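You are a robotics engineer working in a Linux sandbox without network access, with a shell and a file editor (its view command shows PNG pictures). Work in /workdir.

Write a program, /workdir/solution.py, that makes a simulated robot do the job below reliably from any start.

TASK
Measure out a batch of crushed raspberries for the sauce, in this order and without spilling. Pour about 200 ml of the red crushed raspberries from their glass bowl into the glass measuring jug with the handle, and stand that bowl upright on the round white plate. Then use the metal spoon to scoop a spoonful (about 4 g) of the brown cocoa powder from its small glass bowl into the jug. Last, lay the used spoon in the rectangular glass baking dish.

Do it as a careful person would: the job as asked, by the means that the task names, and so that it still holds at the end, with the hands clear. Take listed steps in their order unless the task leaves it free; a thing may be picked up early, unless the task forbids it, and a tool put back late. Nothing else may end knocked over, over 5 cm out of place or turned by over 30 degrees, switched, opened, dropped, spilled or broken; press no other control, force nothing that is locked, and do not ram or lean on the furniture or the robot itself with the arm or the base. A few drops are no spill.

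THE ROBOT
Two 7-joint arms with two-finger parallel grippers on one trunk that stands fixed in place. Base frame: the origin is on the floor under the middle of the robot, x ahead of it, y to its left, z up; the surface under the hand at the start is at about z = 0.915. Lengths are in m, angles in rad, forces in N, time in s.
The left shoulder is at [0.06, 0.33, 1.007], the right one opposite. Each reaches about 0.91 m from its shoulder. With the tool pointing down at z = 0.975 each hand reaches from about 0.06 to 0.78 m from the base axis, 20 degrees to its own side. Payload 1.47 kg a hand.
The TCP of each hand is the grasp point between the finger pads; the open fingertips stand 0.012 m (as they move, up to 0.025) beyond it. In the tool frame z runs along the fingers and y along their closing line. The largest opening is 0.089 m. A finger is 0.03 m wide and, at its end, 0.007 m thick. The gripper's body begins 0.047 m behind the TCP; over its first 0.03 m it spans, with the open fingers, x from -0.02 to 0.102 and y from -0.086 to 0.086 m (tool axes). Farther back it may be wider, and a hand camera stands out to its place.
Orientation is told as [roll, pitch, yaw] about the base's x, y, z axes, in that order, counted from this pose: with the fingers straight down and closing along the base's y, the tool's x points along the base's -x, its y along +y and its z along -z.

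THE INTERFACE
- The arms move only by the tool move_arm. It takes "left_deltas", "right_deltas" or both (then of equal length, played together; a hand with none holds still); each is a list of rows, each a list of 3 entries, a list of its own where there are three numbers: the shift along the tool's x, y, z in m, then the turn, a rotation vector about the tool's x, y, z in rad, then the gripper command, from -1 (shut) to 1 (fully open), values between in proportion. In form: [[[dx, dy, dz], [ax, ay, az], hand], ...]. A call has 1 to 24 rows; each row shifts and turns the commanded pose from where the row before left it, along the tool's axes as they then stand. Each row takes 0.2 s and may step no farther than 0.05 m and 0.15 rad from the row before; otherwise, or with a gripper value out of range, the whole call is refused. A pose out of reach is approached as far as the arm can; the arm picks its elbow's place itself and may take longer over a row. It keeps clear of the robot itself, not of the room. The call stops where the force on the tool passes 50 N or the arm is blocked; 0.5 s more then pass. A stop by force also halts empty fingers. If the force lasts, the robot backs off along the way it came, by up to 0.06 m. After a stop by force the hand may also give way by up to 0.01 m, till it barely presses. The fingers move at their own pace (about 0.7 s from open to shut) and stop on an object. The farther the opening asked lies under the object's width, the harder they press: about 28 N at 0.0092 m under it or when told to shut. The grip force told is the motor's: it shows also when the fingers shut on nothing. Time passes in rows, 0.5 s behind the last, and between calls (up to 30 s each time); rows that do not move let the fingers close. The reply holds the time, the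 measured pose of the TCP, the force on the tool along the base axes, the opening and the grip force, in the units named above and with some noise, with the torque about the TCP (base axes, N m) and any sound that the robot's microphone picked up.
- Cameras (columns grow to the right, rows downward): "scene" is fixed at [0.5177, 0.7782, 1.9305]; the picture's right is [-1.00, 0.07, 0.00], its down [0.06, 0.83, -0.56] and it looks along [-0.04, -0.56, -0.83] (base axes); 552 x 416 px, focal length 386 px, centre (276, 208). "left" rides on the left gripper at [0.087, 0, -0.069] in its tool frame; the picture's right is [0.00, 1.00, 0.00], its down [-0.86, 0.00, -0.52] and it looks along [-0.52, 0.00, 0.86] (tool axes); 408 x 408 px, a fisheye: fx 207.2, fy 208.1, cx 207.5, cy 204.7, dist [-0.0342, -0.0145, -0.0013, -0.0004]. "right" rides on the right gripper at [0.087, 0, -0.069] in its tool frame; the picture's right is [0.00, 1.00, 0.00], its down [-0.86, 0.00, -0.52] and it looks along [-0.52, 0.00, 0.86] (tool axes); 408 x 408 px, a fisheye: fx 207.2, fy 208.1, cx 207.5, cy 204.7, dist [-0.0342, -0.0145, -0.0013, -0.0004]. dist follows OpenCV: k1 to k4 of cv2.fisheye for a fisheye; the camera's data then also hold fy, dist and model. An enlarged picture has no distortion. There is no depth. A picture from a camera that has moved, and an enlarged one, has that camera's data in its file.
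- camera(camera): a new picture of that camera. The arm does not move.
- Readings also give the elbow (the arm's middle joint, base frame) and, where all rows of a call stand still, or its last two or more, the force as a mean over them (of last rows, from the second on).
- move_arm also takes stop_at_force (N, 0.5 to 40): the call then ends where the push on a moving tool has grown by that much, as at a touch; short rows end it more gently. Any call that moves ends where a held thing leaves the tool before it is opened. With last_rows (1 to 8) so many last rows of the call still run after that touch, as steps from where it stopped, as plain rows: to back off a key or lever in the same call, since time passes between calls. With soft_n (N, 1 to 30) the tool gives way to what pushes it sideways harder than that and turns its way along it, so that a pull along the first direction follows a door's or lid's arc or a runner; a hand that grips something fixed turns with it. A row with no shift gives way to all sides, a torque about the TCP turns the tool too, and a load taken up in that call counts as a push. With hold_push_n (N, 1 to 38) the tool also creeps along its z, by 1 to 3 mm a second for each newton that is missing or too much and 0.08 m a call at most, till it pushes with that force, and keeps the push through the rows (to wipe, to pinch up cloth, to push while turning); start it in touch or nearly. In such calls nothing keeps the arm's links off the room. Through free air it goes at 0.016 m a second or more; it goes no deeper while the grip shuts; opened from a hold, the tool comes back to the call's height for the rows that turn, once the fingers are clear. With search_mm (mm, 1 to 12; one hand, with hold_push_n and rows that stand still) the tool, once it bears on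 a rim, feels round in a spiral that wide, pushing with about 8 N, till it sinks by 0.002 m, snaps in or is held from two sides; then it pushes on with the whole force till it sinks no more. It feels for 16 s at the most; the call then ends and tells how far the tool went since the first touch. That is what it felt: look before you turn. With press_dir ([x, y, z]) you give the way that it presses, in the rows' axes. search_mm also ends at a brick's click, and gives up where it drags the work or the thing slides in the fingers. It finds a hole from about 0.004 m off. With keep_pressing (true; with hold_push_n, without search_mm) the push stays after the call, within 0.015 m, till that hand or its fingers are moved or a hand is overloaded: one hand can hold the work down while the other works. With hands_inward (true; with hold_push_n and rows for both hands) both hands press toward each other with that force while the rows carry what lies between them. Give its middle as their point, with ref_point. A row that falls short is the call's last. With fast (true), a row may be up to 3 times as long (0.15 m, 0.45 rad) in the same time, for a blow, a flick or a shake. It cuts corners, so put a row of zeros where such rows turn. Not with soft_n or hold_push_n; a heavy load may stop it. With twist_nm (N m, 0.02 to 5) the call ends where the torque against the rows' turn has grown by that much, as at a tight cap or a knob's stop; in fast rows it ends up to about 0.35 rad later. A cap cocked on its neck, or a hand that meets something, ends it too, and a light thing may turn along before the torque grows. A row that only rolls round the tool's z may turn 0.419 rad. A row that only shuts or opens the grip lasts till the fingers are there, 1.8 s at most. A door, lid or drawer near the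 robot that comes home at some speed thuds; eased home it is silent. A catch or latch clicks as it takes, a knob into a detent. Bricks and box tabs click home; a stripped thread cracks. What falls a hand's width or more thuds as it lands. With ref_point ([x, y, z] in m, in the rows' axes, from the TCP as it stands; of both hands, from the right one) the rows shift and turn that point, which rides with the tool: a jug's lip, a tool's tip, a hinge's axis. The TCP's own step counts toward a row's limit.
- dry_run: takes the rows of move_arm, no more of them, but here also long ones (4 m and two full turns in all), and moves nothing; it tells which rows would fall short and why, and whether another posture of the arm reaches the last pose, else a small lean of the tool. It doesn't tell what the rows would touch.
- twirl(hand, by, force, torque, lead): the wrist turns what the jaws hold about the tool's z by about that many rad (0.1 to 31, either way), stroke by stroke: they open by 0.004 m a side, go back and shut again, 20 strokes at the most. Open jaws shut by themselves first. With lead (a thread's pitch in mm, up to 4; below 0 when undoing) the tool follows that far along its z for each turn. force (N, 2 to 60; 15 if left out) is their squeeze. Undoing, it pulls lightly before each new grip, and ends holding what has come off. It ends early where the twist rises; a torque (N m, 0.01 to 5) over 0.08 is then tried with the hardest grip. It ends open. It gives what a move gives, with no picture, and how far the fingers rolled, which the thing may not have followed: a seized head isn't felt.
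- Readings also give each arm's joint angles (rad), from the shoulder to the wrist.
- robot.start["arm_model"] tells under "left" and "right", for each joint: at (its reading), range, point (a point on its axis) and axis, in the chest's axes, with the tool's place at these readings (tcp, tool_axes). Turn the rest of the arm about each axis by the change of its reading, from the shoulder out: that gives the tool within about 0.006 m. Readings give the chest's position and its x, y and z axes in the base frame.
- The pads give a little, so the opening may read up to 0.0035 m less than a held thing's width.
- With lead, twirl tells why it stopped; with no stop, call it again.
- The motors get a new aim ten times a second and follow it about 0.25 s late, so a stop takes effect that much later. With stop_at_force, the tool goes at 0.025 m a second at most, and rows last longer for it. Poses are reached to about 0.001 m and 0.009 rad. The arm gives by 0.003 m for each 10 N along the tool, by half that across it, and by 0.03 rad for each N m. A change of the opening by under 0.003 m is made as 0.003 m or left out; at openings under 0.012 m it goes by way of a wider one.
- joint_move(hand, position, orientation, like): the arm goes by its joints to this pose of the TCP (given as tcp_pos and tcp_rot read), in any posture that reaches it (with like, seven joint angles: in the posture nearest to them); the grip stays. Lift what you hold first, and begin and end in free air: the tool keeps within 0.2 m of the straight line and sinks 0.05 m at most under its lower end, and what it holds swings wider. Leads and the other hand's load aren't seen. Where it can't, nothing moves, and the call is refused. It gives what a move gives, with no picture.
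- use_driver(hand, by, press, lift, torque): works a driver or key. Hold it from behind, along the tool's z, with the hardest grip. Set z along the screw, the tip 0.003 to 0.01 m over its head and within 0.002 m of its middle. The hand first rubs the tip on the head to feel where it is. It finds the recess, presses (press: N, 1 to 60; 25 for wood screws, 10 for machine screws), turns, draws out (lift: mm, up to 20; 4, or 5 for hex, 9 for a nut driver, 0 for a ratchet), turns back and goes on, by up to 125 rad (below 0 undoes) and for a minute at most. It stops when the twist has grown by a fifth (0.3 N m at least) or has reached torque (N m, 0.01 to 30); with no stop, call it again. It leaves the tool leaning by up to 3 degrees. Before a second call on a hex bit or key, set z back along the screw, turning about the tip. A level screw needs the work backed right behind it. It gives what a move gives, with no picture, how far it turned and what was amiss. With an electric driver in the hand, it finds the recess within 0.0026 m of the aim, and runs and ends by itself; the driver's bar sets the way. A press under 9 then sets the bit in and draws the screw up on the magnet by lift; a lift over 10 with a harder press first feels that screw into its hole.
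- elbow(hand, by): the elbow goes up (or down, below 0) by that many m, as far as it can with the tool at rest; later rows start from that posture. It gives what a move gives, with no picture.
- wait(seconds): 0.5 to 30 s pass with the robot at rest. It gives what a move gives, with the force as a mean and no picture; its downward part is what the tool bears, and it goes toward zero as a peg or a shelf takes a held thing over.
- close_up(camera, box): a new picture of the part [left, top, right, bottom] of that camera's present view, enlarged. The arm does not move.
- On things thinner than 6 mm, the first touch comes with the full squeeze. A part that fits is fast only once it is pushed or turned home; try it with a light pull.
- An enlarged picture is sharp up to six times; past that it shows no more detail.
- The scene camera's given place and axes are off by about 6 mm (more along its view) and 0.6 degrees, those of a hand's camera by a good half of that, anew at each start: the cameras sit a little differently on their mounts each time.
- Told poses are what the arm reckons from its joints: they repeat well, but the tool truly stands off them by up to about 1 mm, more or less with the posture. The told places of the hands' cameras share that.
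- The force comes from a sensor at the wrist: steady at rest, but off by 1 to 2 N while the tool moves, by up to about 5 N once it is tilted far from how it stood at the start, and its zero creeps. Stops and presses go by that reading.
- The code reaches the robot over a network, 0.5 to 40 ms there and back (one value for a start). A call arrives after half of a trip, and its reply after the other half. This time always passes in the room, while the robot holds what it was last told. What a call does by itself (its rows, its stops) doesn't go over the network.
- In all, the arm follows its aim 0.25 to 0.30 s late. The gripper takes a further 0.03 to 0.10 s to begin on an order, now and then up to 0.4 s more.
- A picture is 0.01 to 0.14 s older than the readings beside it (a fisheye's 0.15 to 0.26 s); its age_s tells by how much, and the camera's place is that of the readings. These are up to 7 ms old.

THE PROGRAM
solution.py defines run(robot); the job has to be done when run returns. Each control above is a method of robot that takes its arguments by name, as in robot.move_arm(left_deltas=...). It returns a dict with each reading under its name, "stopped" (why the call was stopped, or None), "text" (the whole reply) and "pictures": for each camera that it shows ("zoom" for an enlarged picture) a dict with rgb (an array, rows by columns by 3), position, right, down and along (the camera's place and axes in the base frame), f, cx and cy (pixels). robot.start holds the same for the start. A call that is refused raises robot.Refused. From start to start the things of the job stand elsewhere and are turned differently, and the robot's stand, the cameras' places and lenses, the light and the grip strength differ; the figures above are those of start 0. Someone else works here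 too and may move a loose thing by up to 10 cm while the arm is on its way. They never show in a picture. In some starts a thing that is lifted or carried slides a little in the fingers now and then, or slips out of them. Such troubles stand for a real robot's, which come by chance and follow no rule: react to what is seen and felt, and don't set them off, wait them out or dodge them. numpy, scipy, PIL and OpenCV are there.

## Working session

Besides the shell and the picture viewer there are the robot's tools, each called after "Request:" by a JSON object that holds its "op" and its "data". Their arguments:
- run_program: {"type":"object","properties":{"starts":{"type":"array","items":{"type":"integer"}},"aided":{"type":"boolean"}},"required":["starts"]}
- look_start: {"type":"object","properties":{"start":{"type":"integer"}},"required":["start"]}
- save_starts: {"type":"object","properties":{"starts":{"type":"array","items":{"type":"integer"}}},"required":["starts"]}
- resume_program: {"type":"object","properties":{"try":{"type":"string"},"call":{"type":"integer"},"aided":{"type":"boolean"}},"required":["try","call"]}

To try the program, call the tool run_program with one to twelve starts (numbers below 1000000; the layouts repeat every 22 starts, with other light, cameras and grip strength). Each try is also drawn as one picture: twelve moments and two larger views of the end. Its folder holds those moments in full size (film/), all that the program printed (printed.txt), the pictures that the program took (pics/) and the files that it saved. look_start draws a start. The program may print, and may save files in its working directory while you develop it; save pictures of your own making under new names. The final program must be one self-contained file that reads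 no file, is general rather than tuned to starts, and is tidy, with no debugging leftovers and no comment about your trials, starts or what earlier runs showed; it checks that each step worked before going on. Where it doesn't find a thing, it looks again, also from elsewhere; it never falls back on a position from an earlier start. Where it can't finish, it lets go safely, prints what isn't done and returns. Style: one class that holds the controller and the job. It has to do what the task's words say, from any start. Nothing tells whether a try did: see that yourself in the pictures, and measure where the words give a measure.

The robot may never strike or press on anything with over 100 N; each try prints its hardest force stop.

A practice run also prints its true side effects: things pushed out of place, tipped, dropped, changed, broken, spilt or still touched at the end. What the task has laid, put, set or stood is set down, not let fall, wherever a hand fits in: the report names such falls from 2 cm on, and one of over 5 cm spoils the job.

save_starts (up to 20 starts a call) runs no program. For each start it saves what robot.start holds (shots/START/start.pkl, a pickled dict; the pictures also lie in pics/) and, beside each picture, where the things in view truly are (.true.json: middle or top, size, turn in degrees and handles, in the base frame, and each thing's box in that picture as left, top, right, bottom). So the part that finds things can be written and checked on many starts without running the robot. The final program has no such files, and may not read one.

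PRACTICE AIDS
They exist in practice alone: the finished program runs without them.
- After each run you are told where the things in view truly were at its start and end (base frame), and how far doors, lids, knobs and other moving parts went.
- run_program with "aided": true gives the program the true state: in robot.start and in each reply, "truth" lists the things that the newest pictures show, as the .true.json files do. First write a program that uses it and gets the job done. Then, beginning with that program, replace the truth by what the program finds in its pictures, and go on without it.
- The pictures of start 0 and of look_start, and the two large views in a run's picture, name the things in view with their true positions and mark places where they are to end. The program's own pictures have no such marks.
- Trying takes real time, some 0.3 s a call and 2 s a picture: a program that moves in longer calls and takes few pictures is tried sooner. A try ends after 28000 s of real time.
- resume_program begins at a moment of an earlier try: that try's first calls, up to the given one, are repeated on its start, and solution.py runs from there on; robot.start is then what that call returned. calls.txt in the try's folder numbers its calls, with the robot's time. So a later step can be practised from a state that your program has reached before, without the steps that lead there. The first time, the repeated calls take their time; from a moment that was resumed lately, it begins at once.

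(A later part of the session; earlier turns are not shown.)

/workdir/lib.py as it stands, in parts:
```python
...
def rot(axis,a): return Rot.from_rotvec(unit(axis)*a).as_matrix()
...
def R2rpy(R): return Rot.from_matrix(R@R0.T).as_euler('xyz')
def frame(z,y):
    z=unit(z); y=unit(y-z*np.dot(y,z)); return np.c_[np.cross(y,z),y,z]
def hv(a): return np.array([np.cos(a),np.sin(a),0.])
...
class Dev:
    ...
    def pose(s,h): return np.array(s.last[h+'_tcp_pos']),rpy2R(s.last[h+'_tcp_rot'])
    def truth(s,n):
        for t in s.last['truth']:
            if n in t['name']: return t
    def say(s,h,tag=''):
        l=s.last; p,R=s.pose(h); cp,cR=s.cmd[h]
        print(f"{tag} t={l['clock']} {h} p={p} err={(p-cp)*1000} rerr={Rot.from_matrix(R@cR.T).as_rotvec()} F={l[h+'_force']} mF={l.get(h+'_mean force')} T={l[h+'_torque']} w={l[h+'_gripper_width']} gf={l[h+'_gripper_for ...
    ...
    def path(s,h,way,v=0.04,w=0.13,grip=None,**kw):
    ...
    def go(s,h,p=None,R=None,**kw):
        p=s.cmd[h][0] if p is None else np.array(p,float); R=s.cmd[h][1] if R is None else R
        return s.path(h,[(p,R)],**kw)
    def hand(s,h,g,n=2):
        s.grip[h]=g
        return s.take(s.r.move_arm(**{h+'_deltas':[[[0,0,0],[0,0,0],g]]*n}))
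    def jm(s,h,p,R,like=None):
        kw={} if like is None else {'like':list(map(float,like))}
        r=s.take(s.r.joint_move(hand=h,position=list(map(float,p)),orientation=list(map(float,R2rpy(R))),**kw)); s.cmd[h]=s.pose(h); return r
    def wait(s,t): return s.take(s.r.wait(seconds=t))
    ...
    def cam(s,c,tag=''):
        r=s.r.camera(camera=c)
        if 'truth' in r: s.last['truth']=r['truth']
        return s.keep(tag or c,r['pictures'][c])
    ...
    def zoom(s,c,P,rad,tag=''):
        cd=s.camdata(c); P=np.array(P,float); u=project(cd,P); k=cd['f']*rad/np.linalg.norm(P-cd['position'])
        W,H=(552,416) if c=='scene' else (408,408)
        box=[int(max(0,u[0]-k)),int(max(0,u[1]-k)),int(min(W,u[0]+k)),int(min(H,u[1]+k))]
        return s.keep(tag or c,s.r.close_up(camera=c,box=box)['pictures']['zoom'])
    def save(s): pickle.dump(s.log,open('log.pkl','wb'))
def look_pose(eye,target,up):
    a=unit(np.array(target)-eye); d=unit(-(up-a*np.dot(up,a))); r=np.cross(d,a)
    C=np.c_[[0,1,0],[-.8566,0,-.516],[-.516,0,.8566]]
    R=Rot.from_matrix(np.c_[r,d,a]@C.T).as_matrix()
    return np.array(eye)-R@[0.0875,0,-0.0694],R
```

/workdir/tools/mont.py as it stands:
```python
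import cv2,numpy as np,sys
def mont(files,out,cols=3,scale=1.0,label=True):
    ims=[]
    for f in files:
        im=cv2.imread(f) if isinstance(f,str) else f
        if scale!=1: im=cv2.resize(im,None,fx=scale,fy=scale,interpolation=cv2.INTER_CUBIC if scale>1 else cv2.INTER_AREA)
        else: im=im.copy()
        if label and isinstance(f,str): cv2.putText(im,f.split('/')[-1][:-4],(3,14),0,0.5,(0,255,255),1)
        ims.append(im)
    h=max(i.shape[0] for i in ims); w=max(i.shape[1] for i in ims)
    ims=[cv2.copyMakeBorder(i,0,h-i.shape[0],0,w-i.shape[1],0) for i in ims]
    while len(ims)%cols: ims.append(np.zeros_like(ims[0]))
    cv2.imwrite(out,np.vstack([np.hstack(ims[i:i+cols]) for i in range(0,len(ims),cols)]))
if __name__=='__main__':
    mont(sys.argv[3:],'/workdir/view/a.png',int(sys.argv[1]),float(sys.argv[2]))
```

Request:
{"op": "run_program", "data": {"starts": [0], "aided": true}}

```text
start 0: the program ran to its end; ended at 151 s after 113 calls; force stops 0; side effects: none; picture: runs/007_start0/film.png
truly, at the start (base frame, m): empty glass bowl middle [0.483, 0.183, 0.955], turned 89.0 degrees; glass measuring jug middle [0.384, -0.058, 0.972], turned 85.0 degrees; side plate middle [0.758, 0.149, 0.925], turned 93.0 degrees; spoon middle [0.477, -0.284, 0.924], turned -81.0 degrees; small bowl of cocoa middle [0.631, -0.032, 0.94], turned -6.0 degrees; glass baking dish middle [0.478, 0.482, 0.941], turned -5.0 degrees
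truly, at the end (base frame, m): empty glass bowl middle [0.486, 0.184, 0.955], turned 91.0 degrees; glass measuring jug middle [0.384, -0.058, 0.972], turned 85.0 degrees; side plate middle [0.758, 0.149, 0.925], turned 93.0 degrees; spoon middle [0.477, -0.284, 0.924], turned -81.0 degrees; small bowl of cocoa middle [0.631, -0.032, 0.94], turned -6.0 degrees; glass baking dish middle [0.478, 0.482, 0.941], turned -5.0 degrees; bowl drawer middle [0.544, -0.155, 0.778], slid to 0.0 (shut 0.0, open 0.39); dish cloth middle [0.823, -0.138, 0.918], its own corners [[0.934, -0.252, 0.92], [0.939, -0.035, 0.918], [0.719, -0.028, 0.918], [0.714, -0.246, 0.918]], 100% lying open; rechargeable work lamp middle [0.775, -0.364, 1.146], turned 90.0 degrees; baking drawer middle [0.544, 0.375, 0.778], slid to 0.0 (shut 0.0, open 0.39)
truly, parts that move: bowl drawer slides from 0 (shut) to 390 (open) mm: 0 at the start, 0 to 0 on the way, 0 at the end; baking drawer slides from 0 (shut) to 390 (open) mm: 0 at the start, 0 to 0 on the way, 0 at the end
-0.06]
48 116.0 [-0.51, 0.02, -6.72] [0.18, 0.37, -0.06]
48 117.5 [-0.51, 0.02, -6.64] [0.18, 0.38, -0.05]
pour 48 t=117.5 left p=[0.3378 0.0664 1.1791] err=[ 0.0018 -0.527  -0.335 ] rerr=[-0.0024 -0.0028 -0.005 ] F=[-0.5, 0.0, -6.6] mF=[-0.51, 0.02, -6.64] T=[0.18, 0.38, -0.05] w=0.0047 gf=27.0 q=[0.972, -0.044, 0.164, 1.576, -0.588, 1.991, -1.539] stop=None
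{'name': 'empty glass bowl', 'centre': [0.402, 0.046, 1.116], 'size': [0.18, 0.175, 0.079], 'yaw': 96.0, 'tilt': 48, 'foot_top_z': [1.011, 1.22]}
51 120.2 [-0.56, -0.01, -6.43] [0.13, 0.37, -0.06]
51 121.7 [-0.54, -0.01, -6.32] [0.12, 0.37, -0.06]
51 123.2 [-0.53, -0.01, -6.25] [0.12, 0.36, -0.06]
pour 51 t=123.2 left p=[0.3371 0.0608 1.1817] err=[ 0.2705 -0.6333 -0.099 ] rerr=[-0.0028 -0.0018 -0.0054] F=[-0.5, 0.0, -6.2] mF=[-0.53, -0.01, -6.25] T=[0.12, 0.36, -0.06] w=0.0047 gf=26.5 q=[0.986, 0.003, 0.183, 1.532, -0.627, 2.042, -1.536] stop=None
{'name': 'empty glass bowl', 'centre': [0.402, 0.044, 1.118], 'size': [0.18, 0.175, 0.079], 'yaw': 97.0, 'tilt': 51, 'foot_top_z': [1.011, 1.224]}
54 125.8 [-0.54, 0.07, -6.11] [0.11, 0.36, -0.08]
54 127.3 [-0.54, 0.08, -6.01] [0.09, 0.36, -0.06]
54 128.8 [-0.54, 0.07, -5.93] [0.09, 0.35, -0.06]
pour 54 t=128.8 left p=[0.3353 0.0553 1.1834] err=[-0.517  -0.3912 -0.4642] rerr=[-0.0044 -0.0027 -0.0046] F=[-0.5, 0.0, -5.9] mF=[-0.54, 0.07, -5.93] T=[0.09, 0.35, -0.06] w=0.0047 gf=26.4 q=[1.0, 0.049, 0.199, 1.492, -0.661, 2.091, -1.534] stop=None
{'name': 'empty glass bowl', 'centre': [0.401, 0.042, 1.12], 'size': [0.18, 0.175, 0.079], 'yaw': 98.0, 'tilt': 54, 'foot_top_z': [1.011, 1.228]}
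back t=137.4 left p=[0.3456 0.1115 1.1262] err=[-0.0174  0.2279 -0.9022] rerr=[-0.0053 -0.0018 -0.0051] F=[0.1, -0.4, -6.3] mF=[0.07, -0.4, -6.25] T=[0.45, 0.35, 0.01] w=0.0047 gf=26.8 q=[0.942, -0.621, -0.229, 2.201, -0.098, 1.285, -1.695] stop=None
{'name': 'empty glass bowl', 'centre': [0.402, 0.048, 1.089], 'size': [0.18, 0.175, 0.079], 'yaw': 91.0, 'tilt': 1, 'foot_top_z': [1.048, 1.13]}
lift t=142.7 left p=[0.4288 0.2484 1.1301] err=[ 0.902  -0.268  -1.0022] rerr=[-0.0059 -0.001  -0.0051] F=[0.2, -0.3, -6.4] mF=[0.09, -0.32, -6.4] T=[0.43, 0.35, 0.01] w=0.0047 gf=26.6 q=[0.874, -0.602, -0.532, 2.1, -0.169, 1.34, -2.042] stop=None
end t=150.9 left p=[0.4129 0.2678 1.087 ] err=[ 1.6386 -0.6947 -0.6948] rerr=[-0.005   0.001  -0.0051] F=[0.1, -0.3, -0.2] mF=[0.11, -0.34, -0.18] T=[0.04, 0.01, 0.0] w=0.0307 gf=0.1 q=[0.831, -0.7, -0.55, 2.271, -0.22, 1.264, -2.053] stop=None
```

```bash
cd /workdir; grep -v "^{" runs/007_start0/printed.txt | sed -E 's/err=.*mF/mF/; s/ w=.*//' | cut -c1-200; ls runs/007_start0/pics/*.png | wc -l; python3 tools/mont.py 5 0.8 $(ls runs/007_start0/pics/*.png | tail -n +4)
```

```text
every row is in reach
 t=4.7 right p=[ 0.5364 -0.1525  1.0515] mF=None T=[-0.03, -0.01, -0.04]
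empty 0 t=9.0 left p=[0.3451 0.1116 1.1572] mF=[0.05, -0.18, -0.2] T=[0.02, 0.0, 0.0]
empty 20 t=12.7 left p=[0.344  0.1033 1.1865] mF=[-0.14, -0.14, -0.22] T=[0.01, -0.03, -0.01]
empty 30 t=16.3 left p=[0.3428 0.0941 1.1938] mF=[-0.22, -0.03, -0.03] T=[0.01, -0.04, -0.02]
empty 40 t=19.7 left p=[0.3403 0.08   1.2031] mF=[-0.43, -0.09, 0.0] T=[0.0, -0.06, -0.04]
empty 50 t=23.1 left p=[0.3367 0.0634 1.2107] mF=[-0.59, 0.09, 0.1] T=[-0.03, -0.08, -0.07]
empty 60 t=26.6 left p=[0.3333 0.0435 1.217 ] mF=[-0.63, 0.15, 0.38] T=[-0.06, -0.05, -0.08]
empty 70 t=30.1 left p=[0.3295 0.0214 1.2266] mF=[-0.86, 0.17, 0.24] T=[-0.05, -0.06, -0.13]
empty 30 t=34.3 left p=[0.3423 0.0941 1.194 ] mF=[-0.3, -0.11, 0.0] T=[0.0, -0.04, -0.02]
empty 0 t=38.3 left p=[0.3454 0.1111 1.1572] mF=[0.08, -0.3, -0.26] T=[0.04, 0.01, 0.0]
pre t=42.4 left p=[0.4118 0.2683 1.0875] mF=[0.01, -0.26, -0.28] T=[0.03, 0.0, -0.01]
shut t=45.7 left p=[0.4284 0.248  0.9905] mF=[-0.55, -1.55, -0.09] T=[0.0, -0.04, -0.15]
lift t=52.2 left p=[0.4278 0.2482 1.1301] mF=[0.11, -0.28, -8.57] T=[0.53, 0.46, 0.0]
over t=57.5 left p=[0.3454 0.111  1.1261] mF=[0.1, -0.24, -8.42] T=[0.53, 0.47, 0.0]
10 61.5 [-0.06, -0.28, -8.42] [0.48, 0.48, 0.0]
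10 63.0 [-0.08, -0.29, -8.42] [0.47, 0.47, 0.01]
10 64.5 [-0.09, -0.3, -8.41] [0.48, 0.47, 0.01]
pour 10 t=64.5 left p=[0.3454 0.1092 1.1411] mF=[-0.09, -0.3, -8.41] T=[0.48, 0.47, 0.01]
20 68.3 [-0.11, -0.18, -8.26] [0.44, 0.47, -0.01]
20 69.8 [-0.11, -0.19, -8.25] [0.43, 0.47, -0.01]
20 71.3 [-0.11, -0.17, -8.25] [0.44, 0.46, -0.01]
pour 20 t=71.3 left p=[0.3445 0.1035 1.1553] mF=[-0.11, -0.17, -8.25] T=[0.44, 0.46, -0.01]
25 74.4 [-0.26, 0.03, -8.22] [0.38, 0.45, -0.03]
25 75.9 [-0.28, 0.05, -8.22] [0.36, 0.46, -0.03]
25 77.4 [-0.28, 0.08, -8.23] [0.36, 0.43, -0.03]
pour 25 t=77.4 left p=[0.3431 0.0994 1.1598] mF=[-0.28, 0.08, -8.23] T=[0.36, 0.43, -0.03]
30 80.5 [-0.3, -0.08, -8.28] [0.39, 0.43, -0.04]
30 82.0 [-0.3, -0.1, -8.28] [0.39, 0.46, -0.03]
30 83.5 [-0.29, -0.09, -8.27] [0.39, 0.46, -0.03]
pour 30 t=83.5 left p=[0.3426 0.0942 1.1636] mF=[-0.29, -0.09, -8.27] T=[0.39, 0.46, -0.03]
33 86.2 [-0.4, 0.06, -8.23] [0.35, 0.44, -0.04]
33 87.7 [-0.4, 0.06, -8.25] [0.35, 0.44, -0.04]
33 89.2 [-0.39, 0.05, -8.24] [0.36, 0.45, -0.03]
pour 33 t=89.2 left p=[0.3422 0.09   1.1664] mF=[-0.39, 0.05, -8.24] T=[0.36, 0.45, -0.03]
36 91.8 [-0.35, -0.03, -8.27] [0.33, 0.43, -0.05]
36 93.3 [-0.37, -0.02, -8.2] [0.34, 0.44, -0.05]
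36 94.8 [-0.38, 0.0, -8.16] [0.33, 0.43, -0.04]
pour 36 t=94.8 left p=[0.3408 0.0861 1.1693] mF=[-0.38, 0.0, -8.16] T=[0.33, 0.43, -0.04]
39 97.5 [-0.42, 0.15, -7.98] [0.3, 0.43, -0.05]
39 99.0 [-0.42, 0.13, -7.88] [0.28, 0.44, -0.05]
39 100.5 [-0.4, 0.12, -7.81] [0.27, 0.42, -0.05]
pour 39 t=100.5 left p=[0.3406 0.0817 1.1719] mF=[-0.4, 0.12, -7.81] T=[0.27, 0.42, -0.05]
42 103.1 [-0.32, -0.03, -7.72] [0.27, 0.44, -0.04]
42 104.6 [-0.3, -0.03, -7.59] [0.28, 0.42, -0.04]
42 106.1 [-0.3, -0.06, -7.51] [0.28, 0.43, -0.03]
pour 42 t=106.1 left p=[0.3394 0.077  1.1743] mF=[-0.3, -0.06, -7.51] T=[0.28, 0.43, -0.03]
45 108.8 [-0.41, 0.1, -7.16] [0.18, 0.4, -0.06]
45 110.3 [-0.43, 0.1, -7.04] [0.18, 0.4, -0.06]
45 111.8 [-0.44, 0.12, -6.95] [0.17, 0.4, -0.06]
pour 45 t=111.8 left p=[0.3384 0.0721 1.1767] mF=[-0.44, 0.12, -6.95] T=[0.17, 0.4, -0.06]
48 114.5 [-0.5, 0.01, -6.83] [0.18, 0.38, -0.06]
48 116.0 [-0.51, 0.02, -6.72] [0.18, 0.37, -0.06]
48 117.5 [-0.51, 0.02, -6.64] [0.18, 0.38, -0.05]
pour 48 t=117.5 left p=[0.3378 0.0664 1.1791] mF=[-0.51, 0.02, -6.64] T=[0.18, 0.38, -0.05]
51 120.2 [-0.56, -0.01, -6.43] [0.13, 0.37, -0.06]
51 121.7 [-0.54, -0.01, -6.32] [0.12, 0.37, -0.06]
51 123.2 [-0.53, -0.01, -6.25] [0.12, 0.36, -0.06]
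pour 51 t=123.2 left p=[0.3371 0.0608 1.1817] mF=[-0.53, -0.01, -6.25] T=[0.12, 0.36, -0.06]
54 125.8 [-0.54, 0.07, -6.11] [0.11, 0.36, -0.08]
54 127.3 [-0.54, 0.08, -6.01] [0.09, 0.36, -0.06]
54 128.8 [-0.54, 0.07, -5.93] [0.09, 0.35, -0.06]
pour 54 t=128.8 left p=[0.3353 0.0553 1.1834] mF=[-0.54, 0.07, -5.93] T=[0.09, 0.35, -0.06]
back t=137.4 left p=[0.3456 0.1115 1.1262] mF=[0.07, -0.4, -6.25] T=[0.45, 0.35, 0.01]
lift t=142.7 left p=[0.4288 0.2484 1.1301] mF=[0.09, -0.32, -6.4] T=[0.43, 0.35, 0.01]
end t=150.9 left p=[0.4129 0.2678 1.087 ] mF=[0.11, -0.34, -0.18] T=[0.04, 0.01, 0.0]
28
```

View /workdir/view/a.png

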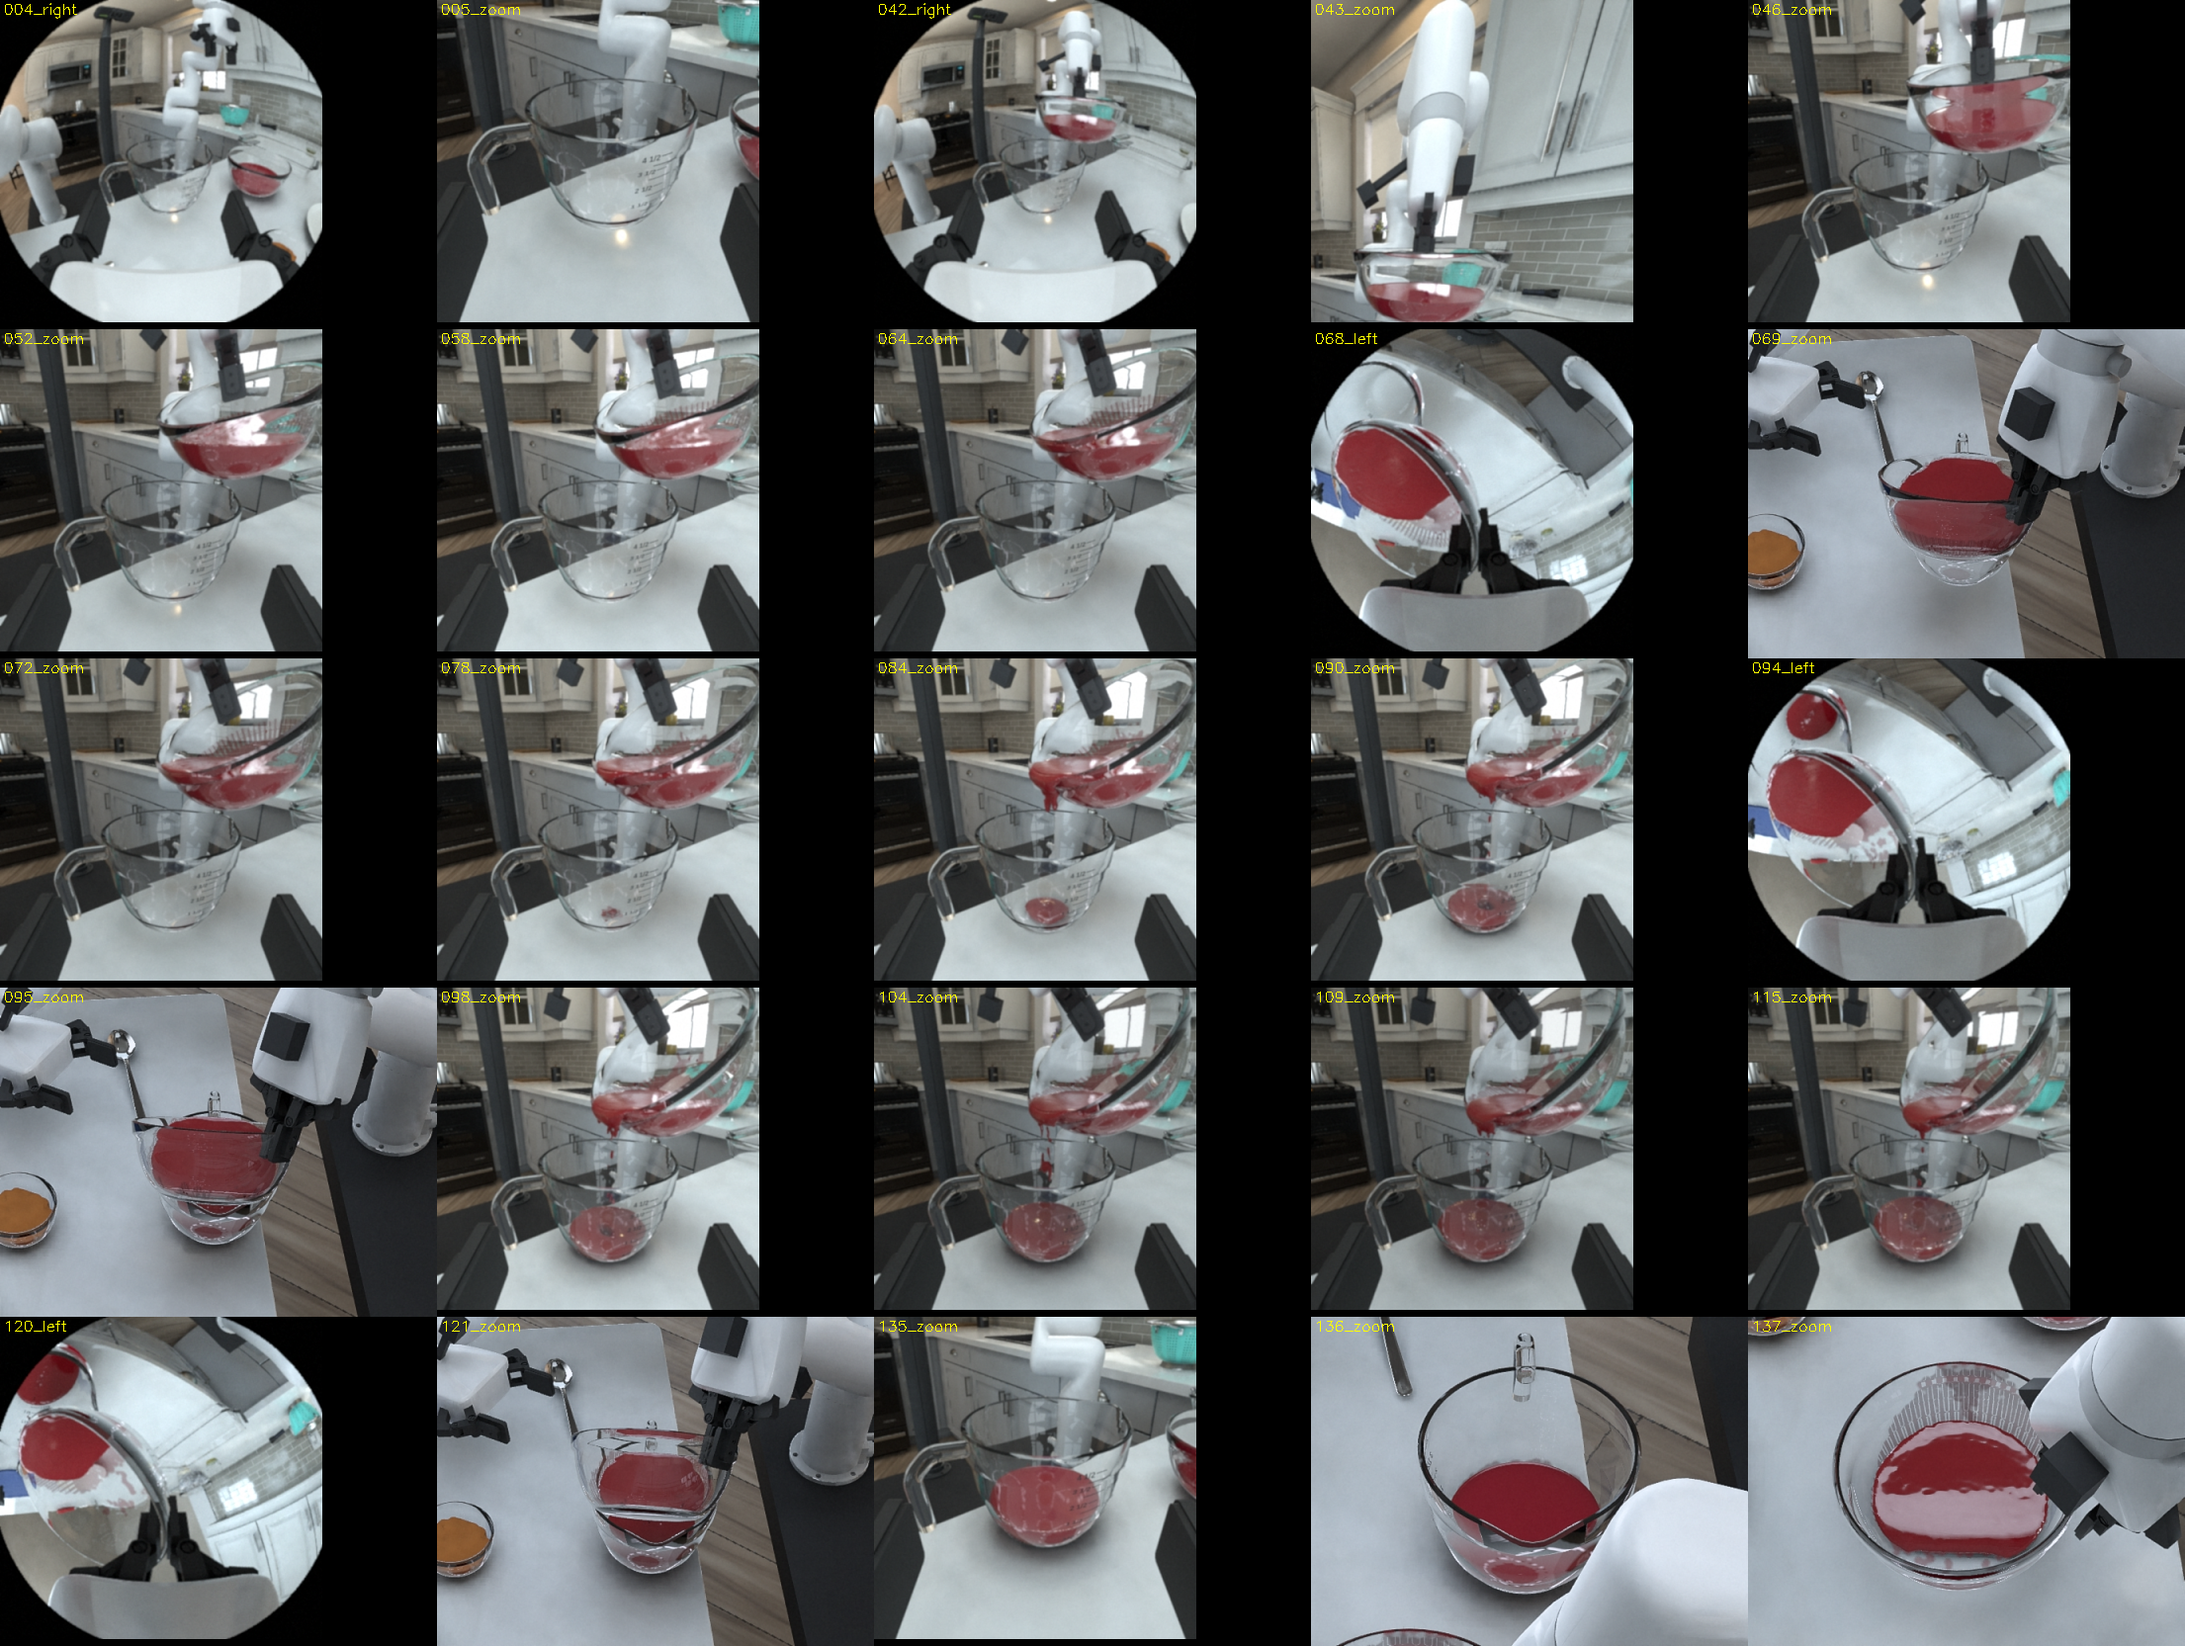

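```bash
cd /workdir; cat > solution.py <<'E'
import sys; sys.path.insert(0,'/workdir')
from lib import *
def run(robot):
    d=Dev(robot)
    try: job(d)
    finally: d.save()
def job(d):
    t=d.truth('spoon'); S=np.array(t['centre']); u=hv(np.radians(t['yaw']))
    h='right'
    d.go('left',[0.35,0.3,1.25])
    Rv=frame(-Z,np.cross(-Z,u)); print(R2rpy(Rv))
    P=np.array([0.56,-0.2,0.96])
    d.go(h,P+Z*0.25,Rv); d.go(h,P)
    for w in (0.089,0.04,0.025,0.012,0.0):
        d.go(h,P,Rv); d.hand(h,w/0.0445-1,4); d.go(h,P-Z*0.045,v=0.002,stop_at_force=3); d.wait(1); d.say(h,f'touch {w}')
    lean=np.radians(30); z=-Z*np.cos(lean)+u*np.sin(lean); R=frame(z,np.cross(-Z,u))
    d.go(h,P,Rv);d.go(h,P,R); d.hand(h,0.025/0.0445-1,4); d.go(h,P-Z*0.045,v=0.002,stop_at_force=3); d.wait(1); d.say(h,f'touch lean')
    zt=d.pose(h)[0][2]
    d.go(h,P+Z*0.06)
    G=S-u*0.06-u*0.02*np.sin(lean); G[2]=zt+0.002
    d.go(h,G+Z*0.08); d.cam(h); d.zoom(h,S,0.1)
    d.go(h,G,v=0.01); d.cam(h); d.hand(h,-1,3); d.say(h,'shut'); print(d.truth('spoon')); d.cam(h); d.zoom('scene',S,0.12)
    d.go(h,G+Z*0.05,v=0.01); d.say(h,'lift'); print(d.truth('spoon')); d.cam(h)
    d.go(h,G+Z*0.25,v=0.03)
    # show to the other hand
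    Q=rot(Z,np.radians(0-t['yaw'])); G2=np.array([0.36,-0.05,1.2]); S2=G2+Q@(S-G)
    d.go(h,G2,Q@R); d.say(h,'show'); print(d.truth('spoon'),S2)
    p,Rr=look_pose(S2+[0.03,0.25,0],S2+[0.03,0,0],Z)
    d.jm('left',p,Rr); d.say('left'); d.cam('left'); d.zoom('left',S2,0.11); d.zoom('left',S2+[0.06,0,0],0.045); d.zoom(h,S2+[0.06,0,0],0.045)
    print(d.truth('spoon'))
E
```

```text
(no output)
```

Request:
{"op": "run_program", "data": {"starts": [0], "aided": true}}

```text
start 0: the program crashed; ended at 54 s after 42 calls; force stops 2, the hardest at 70 N; side effects: measuring jug was pushed out of place; measuring jug is still touched; picture: runs/008_start0/film.png
truly, at the start (base frame, m): empty glass bowl middle [0.483, 0.183, 0.955], turned 89.0 degrees; glass measuring jug middle [0.384, -0.058, 0.972], turned 85.0 degrees; side plate middle [0.758, 0.149, 0.925], turned 93.0 degrees; spoon middle [0.477, -0.284, 0.924], turned -81.0 degrees; small bowl of cocoa middle [0.631, -0.032, 0.94], turned -6.0 degrees; glass baking dish middle [0.478, 0.482, 0.941], turned -5.0 degrees
truly, at the end (base frame, m): empty glass bowl middle [0.483, 0.183, 0.955], turned 89.0 degrees; glass measuring jug middle [0.42, -0.194, 1.057], turned 80.0 degrees; side plate middle [0.758, 0.149, 0.925], turned 93.0 degrees; spoon middle [0.477, -0.284, 0.924], turned -81.0 degrees; small bowl of cocoa middle [0.631, -0.032, 0.94], turned -6.0 degrees; glass baking dish middle [0.478, 0.482, 0.941], turned -5.0 degrees; bowl drawer middle [0.544, -0.155, 0.778], slid to 0.0 (shut 0.0, open 0.39); rechargeable work lamp middle [0.775, -0.364, 1.146], turned 90.0 degrees; dish cloth middle [0.823, -0.138, 0.918], its own corners [[0.934, -0.252, 0.92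], [0.939, -0.035, 0.918], [0.719, -0.028, 0.918], [0.714, -0.246, 0.918]], 100% lying open
truly, parts that move: bowl drawer slides from 0 (shut) to 390 (open) mm: 0 at the start, 0 to 0 on the way, 0 at the end; work lamp button slides from 0 (shut) to 2 (open) mm: -0 at the start, -0 to -0 on the way, -0 at the end
d in row 7 (right hand): the force on the tool passed its limit at 70 N (the readings are from after the stop); the commanded pose is now the measured one
shut t=49.6 right p=[ 0.4036 -0.18    1.0304] err=[ 0.1 -0.3 -1.1] rerr=[-0.018  -0.0068  0.0007] F=[-0.5, 0.4, -0.3] mF=[0.98, -0.86, 0.3] T=[-0.06, -0.23, 0.0] w=0.012 gf=27.8 q=[2.737, -1.555, -0.817, 1.831, -1.182, 2.634, -2.693] stop=None
{'name': 'spoon', 'centre': [0.477, -0.284, 0.924], 'size': [0.189, 0.039, 0.018], 'yaw': -81.0, 'tilt': 0, 'foot_top_z': [0.915, 0.933], 'handles': [[0.473, -0.258, 0.923]]}
lift t=51.9 right p=[ 0.4663 -0.2145  1.0522] err=[0.2504 0.3618 1.4   ] rerr=[-0.0202 -0.0069  0.0001] F=[-0.2, 0.0, -8.2] mF=[0.98, -0.86, 0.3] T=[-0.23, -0.36, 0.01] w=0.012 gf=28.3 q=[2.71, -1.492, -0.806, 1.662, -1.386, 2.676, -2.995] stop=None
{'name': 'spoon', 'centre': [0.477, -0.284, 0.924], 'size': [0.189, 0.039, 0.018], 'yaw': -81.0, 'tilt': 0, 'foot_top_z': [0.915, 0.933], 'handles': [[0.473, -0.258, 0.923]]}
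show t=53.8 right p=[ 0.4679 -0.208   1.1113] err=[ 107.9 -158.   -88.7] rerr=[ 0.238   0.0899 -1.953 ] F=[7.4, 18.5, -8.3] mF=[0.98, -0.86, 0.3] T=[0.66, -0.76, -0.77] w=0.0127 gf=27.8 q=[2.77, -1.346, -0.761, 1.471, -1.368, 2.697, -3.035] stop=None
{'name': 'spoon', 'centre': [0.477, -0.284, 0.924], 'size': [0.189, 0.039, 0.018], 'yaw': -81.0, 'tilt': 0, 'foot_top_z': [0.915, 0.933], 'handles': [[0.473, -0.258, 0.923]]} [ 0.43   -0.05    1.1232]
Traceback (most recent call last):
  File "solution.py", line 5, in run
    try: job(d)
         ~~~^^^
  File "solution.py", line 29, in job
    d.jm('left',p,Rr); d.say('left'); d.cam('left'); d.zoom('left',S2,0.11); d.zoom('left',S2+[0.06,0,0],0.045); d.zoom(h,S2+[0.06,0,0],0.045)
    ~~~~^^^^^^^^^^^^^
  File "/workdir/lib.py", line 72, in jm
    r=s.take(s.r.joint_move(hand=h,position=list(map(float,p)),orientation=list(map(float,R2rpy(R))),**kw)); s.cmd[h]=s.pose(h); return r
             ~~~~~~~~~~~~~~^^^^^^^^^^^^^^^^^^^^^^^^^^^^^^^^^^^^^^^^^^^^^^^^^^^^^^^^^^^^^^^^^^^^^^^^^^^^^^^
Refused: it found no way there; nothing moved
```

```bash
cd /workdir; cut -c1-330 runs/008_start0/printed.txt | head -24
```

```text
[0.     0.     1.7279]
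STOP stopped in row 7 (right hand): the force on the tool passed its limit at 50 N (the readings are from after the stop); the commanded pose is now the measured one
STOP stopped in row 3 (right hand): the arm was blocked (forearm on something outside); the commanded pose is now the measured one
STOP stopped in row 7 (right hand): the arm was blocked (forearm on something outside); the commanded pose is now the measured one
touch 0.089 t=13.0 right p=[ 0.48   -0.1606  1.0343] err=[ 0.2 -1.3 -0.3] rerr=[0. 0. 0.] F=[-0.1, 0.0, 0.1] mF=[-0.14, 0.01, 0.02] T=[0.01, -0.01, 0.0] w=0.0889 gf=0.1 q=[2.656, -1.667, -0.726, 1.834, -1.459, 2.4, -2.971] stop=None
STOP stopped in row 2 (right hand): the arm was blocked (forearm on something outside); the commanded pose is now the measured one
STOP stopped in row 1 (right hand): the arm was blocked (forearm on something outside); the commanded pose is now the measured one
touch 0.04 t=17.9 right p=[ 0.4861 -0.1669  1.0376] err=[-0.3  0.1  0.1] rerr=[-0.0004 -0.0009 -0.    ] F=[0.0, -0.1, 0.1] mF=[-0.17, -0.01, -0.02] T=[0.02, 0.01, 0.0] w=0.0395 gf=0.0 q=[2.658, -1.676, -0.709, 1.841, -1.497, 2.416, -3.03] stop=None
STOP stopped in row 5 (right hand): the arm was blocked (forearm on something outside); the commanded pose is now the measured one
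touch 0.025 t=23.0 right p=[ 0.4874 -0.1657  1.0366] err=[ 0.7 -1.4 -0.2] rerr=[ 0.001   0.0028 -0.0039] F=[-2.0, 1.4, 1.9] mF=[-2.04, 1.23, 1.82] T=[-0.01, 0.04, -0.03] w=0.0255 gf=1.2 q=[2.651, -1.67, -0.719, 1.848, -1.504, 2.403, -3.06] stop=None
STOP stopped in row 3 (right hand): the arm was blocked (forearm on something outside); the commanded pose is now the measured one
touch 0.012 t=27.7 right p=[ 0.4884 -0.1687  1.0394] err=[0.  0.  0.1] rerr=[0. 0. 0.] F=[-1.0, 0.3, -0.1] mF=[-0.95, 0.37, -0.39] T=[0.02, -0.01, -0.01] w=0.0117 gf=0.5 q=[2.653, -1.676, -0.703, 1.854, -1.517, 2.414, -3.06] stop=None
STOP stopped in row 2 (right hand): the force on the tool changed by as much as was asked; the commanded pose now lies on the row's line, as far along as the tool got
touch 0.0 t=32.5 right p=[ 0.4881 -0.1685  1.0387] err=[0.1 0.  0. ] rerr=[-0.0014 -0.0038 -0.0001] F=[-2.6, 0.6, 0.0] mF=[-0.71, 0.12, 0.56] T=[0.06, 0.3, 0.02] w=0.0057 gf=27.6 q=[2.655, -1.67, -0.709, 1.841, -1.506, 2.416, -3.058] stop=None
STOP stopped in row 21 (right hand): the force on the tool changed by as much as was asked; the commanded pose now lies on the row's line, as far along as the tool got
touch lean t=43.4 right p=[ 0.4915 -0.1665  0.9988] err=[ 0.  -0.1  0.3] rerr=[-0.0007 -0.0017  0.0008] F=[-0.9, 0.2, 0.0] mF=[-0.79, 0.22, 0.07] T=[0.04, -0.02, 0.03] w=0.0252 gf=0.2 q=[2.8, -1.515, -0.958, 1.613, -1.506, 2.585, -3.047] stop=None
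STOP stopped in row 7 (right hand): the force on the tool passed its limit at 70 N (the readings are from after the stop); the commanded pose is now the measured one
shut t=49.6 right p=[ 0.4036 -0.18    1.0304] err=[ 0.1 -0.3 -1.1] rerr=[-0.018  -0.0068  0.0007] F=[-0.5, 0.4, -0.3] mF=[0.98, -0.86, 0.3] T=[-0.06, -0.23, 0.0] w=0.012 gf=27.8 q=[2.737, -1.555, -0.817, 1.831, -1.182, 2.634, -2.693] stop=None
{'name': 'spoon', 'centre': [0.477, -0.284, 0.924], 'size': [0.189, 0.039, 0.018], 'yaw': -81.0, 'tilt': 0, 'foot_top_z': [0.915, 0.933], 'handles': [[0.473, -0.258, 0.923]]}
lift t=51.9 right p=[ 0.4663 -0.2145  1.0522] err=[0.2504 0.3618 1.4   ] rerr=[-0.0202 -0.0069  0.0001] F=[-0.2, 0.0, -8.2] mF=[0.98, -0.86, 0.3] T=[-0.23, -0.36, 0.01] w=0.012 gf=28.3 q=[2.71, -1.492, -0.806, 1.662, -1.386, 2.676, -2.995] stop=None
{'name': 'spoon', 'centre': [0.477, -0.284, 0.924], 'size': [0.189, 0.039, 0.018], 'yaw': -81.0, 'tilt': 0, 'foot_top_z': [0.915, 0.933], 'handles': [[0.473, -0.258, 0.923]]}
show t=53.8 right p=[ 0.4679 -0.208   1.1113] err=[ 107.9 -158.   -88.7] rerr=[ 0.238   0.0899 -1.953 ] F=[7.4, 18.5, -8.3] mF=[0.98, -0.86, 0.3] T=[0.66, -0.76, -0.77] w=0.0127 gf=27.8 q=[2.77, -1.346, -0.761, 1.471, -1.368, 2.697, -3.035] stop=None
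{'name': 'spoon', 'centre': [0.477, -0.284, 0.924], 'size': [0.189, 0.039, 0.018], 'yaw': -81.0, 'tilt': 0, 'foot_top_z': [0.915, 0.933], 'handles': [[0.473, -0.258, 0.923]]} [ 0.43   -0.05    1.1232]
Traceback (most recent call last):
```

View /workdir/runs/008_start0/film.png

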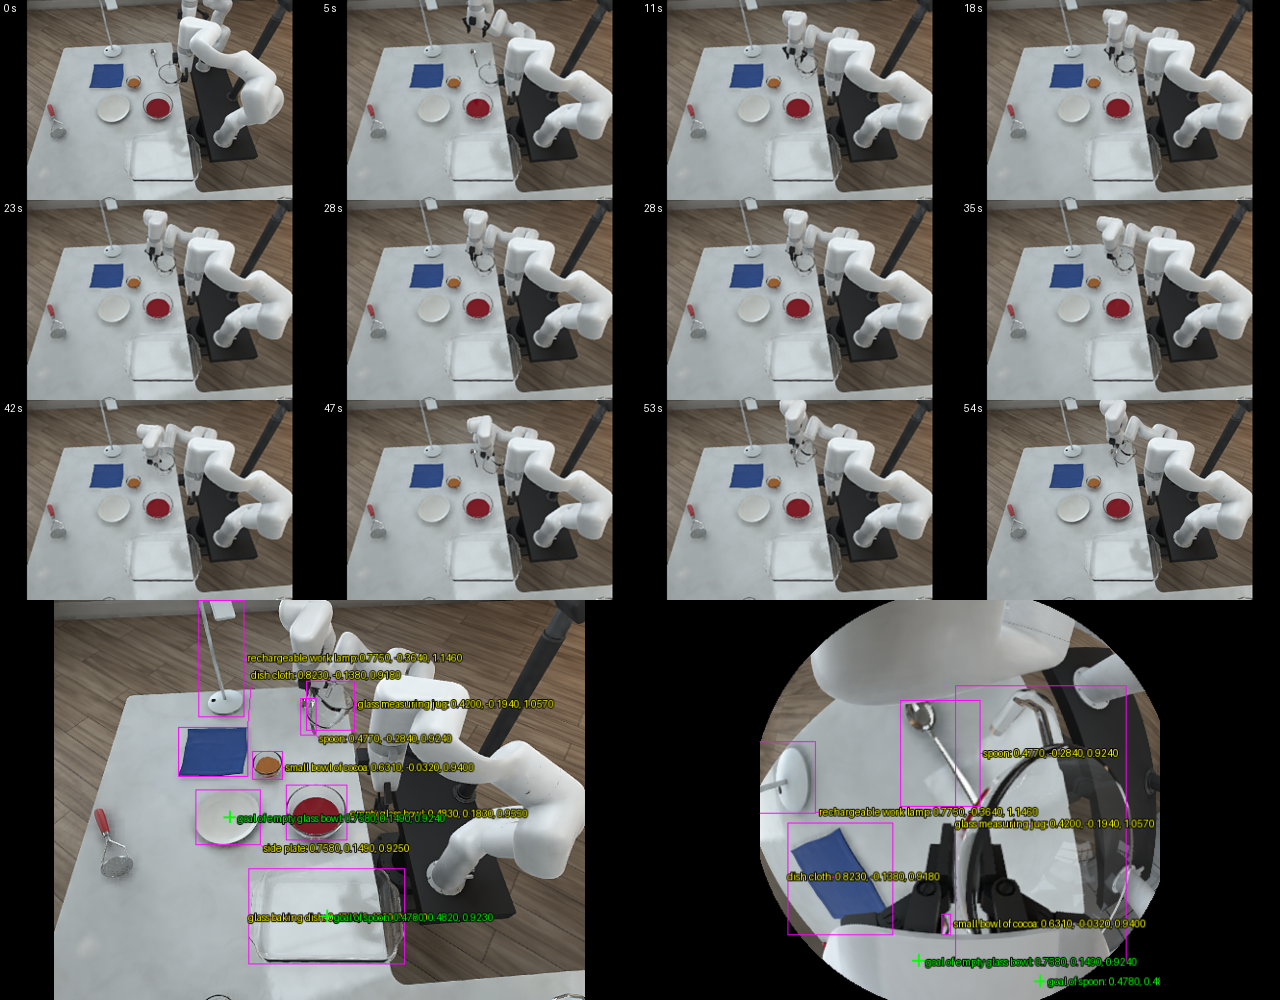

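```bash
cd /workdir; cat > kin.py <<'E'
import numpy as np
from scipy.spatial.transform import Rotation as Rot
def skew(a): return np.array([[0,-a[2],a[1]],[a[2],0,-a[0]],[-a[1],a[0],0]])
def rotvec(M):
    v=np.stack([M[...,2,1]-M[...,1,2],M[...,0,2]-M[...,2,0],M[...,1,0]-M[...,0,1]],-1)/2
    s=np.linalg.norm(v,axis=-1); c=(np.trace(M,axis1=-2,axis2=-1)-1)/2
    return v*(np.arctan2(s,c)/np.maximum(s,1e-9))[...,None]
class Arm:
    def __init__(s,m,chest):
        s.at=np.array(m['at']); s.lo,s.hi=np.array(m['range']).T
        s.pt=np.array(m['point'])+chest; s.ax=np.array(m['axis']); s.ax/=np.linalg.norm(s.ax,axis=1)[:,None]
        s.tcp=np.array(m['tcp'])+chest; s.R=Rot.from_matrix(np.array(m['tool_axes']).T).as_matrix()
        s.K=np.array([skew(a) for a in s.ax]); s.K2=s.K@s.K
    def fk(s,q):
        q=np.atleast_2d(q); n=len(q); d=q-s.at
        A=np.tile(np.eye(3),(n,1,1)); t=np.zeros((n,3)); P=np.empty((n,7,3)); X=np.empty((n,7,3))
        for i in range(7):
            P[:,i]=A@s.pt[i]+t; X[:,i]=A@s.ax[i]
            A=A@(np.eye(3)+np.sin(d[:,i,None,None])*s.K[i]+(1-np.cos(d[:,i,None,None]))*s.K2[i])
            t=P[:,i]-A@s.pt[i]
        return A@s.tcp+t,A@s.R,P,X
    def ik(s,p,R,q,n=8,pull=None,gain=0,W=None):
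        q=np.array(np.atleast_2d(q),float)
        W=np.ones(7) if W is None else W
        for i in range(n):
            tp,tR,P,X=s.fk(q)
            e=np.concatenate([p-tp,0.3*rotvec(R@tR.transpose(0,2,1))],1)
            e*=np.minimum(1,0.12/(np.linalg.norm(e,axis=1)+1e-9))[:,None]
            J=np.concatenate([np.cross(X,tp[:,None]-P),0.3*X],2).transpose(0,2,1)*W
            b=np.zeros_like(q) if pull is None else gain*(pull-q)/W
            y=np.linalg.solve(J@J.transpose(0,2,1)+1e-4*np.eye(6),(e-(J@b[...,None])[...,0])[...,None])
            q=np.clip(q+W*(b+(J.transpose(0,2,1)@y)[...,0]),s.lo,s.hi)
        tp,tR,P,X=s.fk(q)
        return q,np.linalg.norm(p-tp,axis=1)+0.3*np.linalg.norm(rotvec(R@tR.transpose(0,2,1)),axis=1)
E
cat > tools/t1.py <<'E'
import sys; sys.path.insert(0,'/workdir')
from lib import *; from kin import *
import re
st=pickle.load(open('/workdir/shots/0/start.pkl','rb'))
for h in ('left','right'):
    A=Arm(st['arm_model'][h],np.array(st['chest position']))
    p,R,P,X=A.fk(np.zeros(7)); print(p,R,P,X,sep='\n')
A=Arm(st['arm_model']['left'],np.array(st['chest position']))
qs=[np.array(st['left_joint angles'])]
for l in open('/workdir/runs/007_start0/printed.txt'):
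    m=re.search(r'left p=.*q=(\[.*\])',l)
    if m: qs.append(np.array(eval(m.group(1))))
q=qs[0][None]
for a,b in zip(qs,qs[1:]):
    p0,Ra,_,_=A.fk(a); p1,Rb,_,_=A.fk(b); rv=Rot.from_matrix(Ra[0].T@Rb[0]).as_rotvec()
    q1=a[None]
    for t in np.linspace(0,1,20):
        q,e=A.ik(p0+(p1-p0)*t,Ra@Rot.from_rotvec(rv*t).as_matrix(),q,3)
        q1,e=A.ik(p0+(p1-p0)*t,Ra@Rot.from_rotvec(rv*t).as_matrix(),q1,3)
    print(b,(q[0]-b)[[0,2]],(q1[0]-b)[[0,2]])
E
python3 tools/t1.py
```

```text
[[-0.041   0.33    1.8895]]
[[[-1.     -0.0002  0.0002]
  [ 0.0002 -1.     -0.0001]
  [ 0.0002 -0.0001  1.    ]]]
[[[ 0.0599  0.33    1.0072]
  [ 0.0599  0.33    1.0072]
  [ 0.0599  0.33    1.3002]
  [ 0.1124  0.33    1.3002]
  [ 0.035   0.3301  1.6427]
  [ 0.035   0.3301  1.6427]
  [-0.041   0.33    1.7397]]]
[[[ 0.      0.     -1.    ]
  [ 0.0001  1.      0.    ]
  [ 0.0001  0.     -1.    ]
  [ 0.0001  1.      0.    ]
  [-0.0001 -0.     -1.    ]
  [ 0.0002  1.      0.    ]
  [-0.0002  0.0001 -1.    ]]]
[[-0.0411 -0.3301  1.8895]]
[[[-1.     -0.     -0.    ]
  [ 0.     -1.      0.0001]
  [-0.      0.0001  1.    ]]]
[[[ 0.0599 -0.33    1.0072]
  [ 0.0599 -0.33    1.0072]
  [ 0.0599 -0.33    1.3002]
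  [ 0.1124 -0.33    1.3002]
  [ 0.0349 -0.33    1.6427]
  [ 0.0349 -0.33    1.6427]
  [-0.0411 -0.33    1.7397]]]
[[[ 0.      0.      1.    ]
  [-0.      1.      0.    ]
  [ 0.      0.      1.    ]
  [ 0.0001  1.      0.    ]
  [-0.0001  0.      1.    ]
  [ 0.0001  1.     -0.0001]
  [-0.      0.0001  1.    ]]]
[ 0.963 -0.592 -0.23   2.089 -0.099  1.375 -1.684] [ 0.0113 -0.0072] [ 0.0113 -0.0072]
[ 0.951 -0.377 -0.07   1.813 -0.29   1.663 -1.621] [ 0.0167 -0.012 ] [ 0.0049 -0.0035]
[ 0.958 -0.26   0.01   1.696 -0.396  1.798 -1.604] [ 0.0218 -0.0172] [ 0.005 -0.004]
[ 0.977 -0.126  0.087  1.562 -0.511  1.948 -1.585] [ 0.0269 -0.0239] [ 0.0055 -0.0049]
[ 1.018  0.019  0.152  1.426 -0.637  2.105 -1.583] [ 0.0297 -0.0302] [ 0.0042 -0.0043]
[ 1.079  0.182  0.194  1.281 -0.787  2.267 -1.613] [ 0.0308 -0.0371] [ 0.0044 -0.0053]
[ 1.162  0.351  0.204  1.122 -0.967  2.421 -1.696] [ 0.0286 -0.0418] [ 0.0032 -0.0047]
[ 0.906 -0.26   0.052  1.695 -0.386  1.796 -1.609] [ 0.0599 -0.0473] [ 0.0173 -0.0136]
[ 0.935 -0.59  -0.211  2.091 -0.086  1.37  -1.696] [ 0.0252 -0.0161] [-0.032   0.0206]
[ 0.819 -0.7   -0.538  2.274 -0.218  1.265 -2.053] [ 0.0338 -0.0207] [ 0.0098 -0.006 ]
[ 0.859 -0.609 -0.639  2.487 -0.246  0.955 -2.054] [ 0.02   -0.0164] [-0.0144  0.0118]
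[ 0.878 -0.604 -0.531  2.1   -0.178  1.344 -2.033] [ 0.0318 -0.0191] [ 0.0106 -0.0064]
[ 0.949 -0.618 -0.229  2.197 -0.103  1.29  -1.686] [ 0.023  -0.0153] [-0.0078  0.0052]
[ 0.935 -0.518 -0.145  2.066 -0.192  1.431 -1.644] [ 0.0279 -0.0192] [ 0.0042 -0.0029]
[ 0.929 -0.41  -0.059  1.932 -0.283  1.574 -1.613] [ 0.0348 -0.0253] [ 0.0063 -0.0046]
[ 0.93  -0.356 -0.016  1.876 -0.333  1.642 -1.599] [ 0.0378 -0.0285] [ 0.0027 -0.0021]
[ 0.932 -0.295  0.024  1.815 -0.384  1.712 -1.583] [ 0.0401 -0.0316] [ 0.0022 -0.0017]
[ 0.934 -0.253  0.051  1.775 -0.415  1.758 -1.573] [ 0.0433 -0.0352] [ 0.0031 -0.0026]
[ 0.939 -0.22   0.075  1.74  -0.445  1.798 -1.559] [ 0.0446 -0.0371] [ 0.0013 -0.0011]
[ 0.944 -0.18   0.099  1.703 -0.482  1.843 -1.557] [ 0.0469 -0.0403] [ 0.0025 -0.0021]
[ 0.951 -0.136  0.122  1.662 -0.515  1.89  -1.543] [ 0.0482 -0.0429] [ 0.0016 -0.0014]
[ 0.96  -0.089  0.145  1.618 -0.552  1.943 -1.536] [ 0.0498 -0.0462] [ 0.0022 -0.002 ]
[ 0.972 -0.044  0.164  1.576 -0.588  1.991 -1.539] [ 0.0501 -0.0482] [ 0.0009 -0.0009]
[ 0.986  0.003  0.183  1.532 -0.627  2.042 -1.536] [ 0.0507 -0.0508] [ 0.0015 -0.0015]
[ 1.     0.049  0.199  1.492 -0.661  2.091 -1.534] [ 0.0515 -0.0538] [ 0.002  -0.0021]
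[ 0.942 -0.621 -0.229  2.201 -0.098  1.285 -1.695] [ 0.0183 -0.0122] [-0.0338  0.0226]
[ 0.874 -0.602 -0.532  2.1   -0.169  1.34  -2.042] [ 0.0261 -0.0158] [ 0.0072 -0.0044]
[ 0.831 -0.7   -0.55   2.271 -0.22   1.264 -2.053] [ 0.0186 -0.0114] [-0.0059  0.0036]
```

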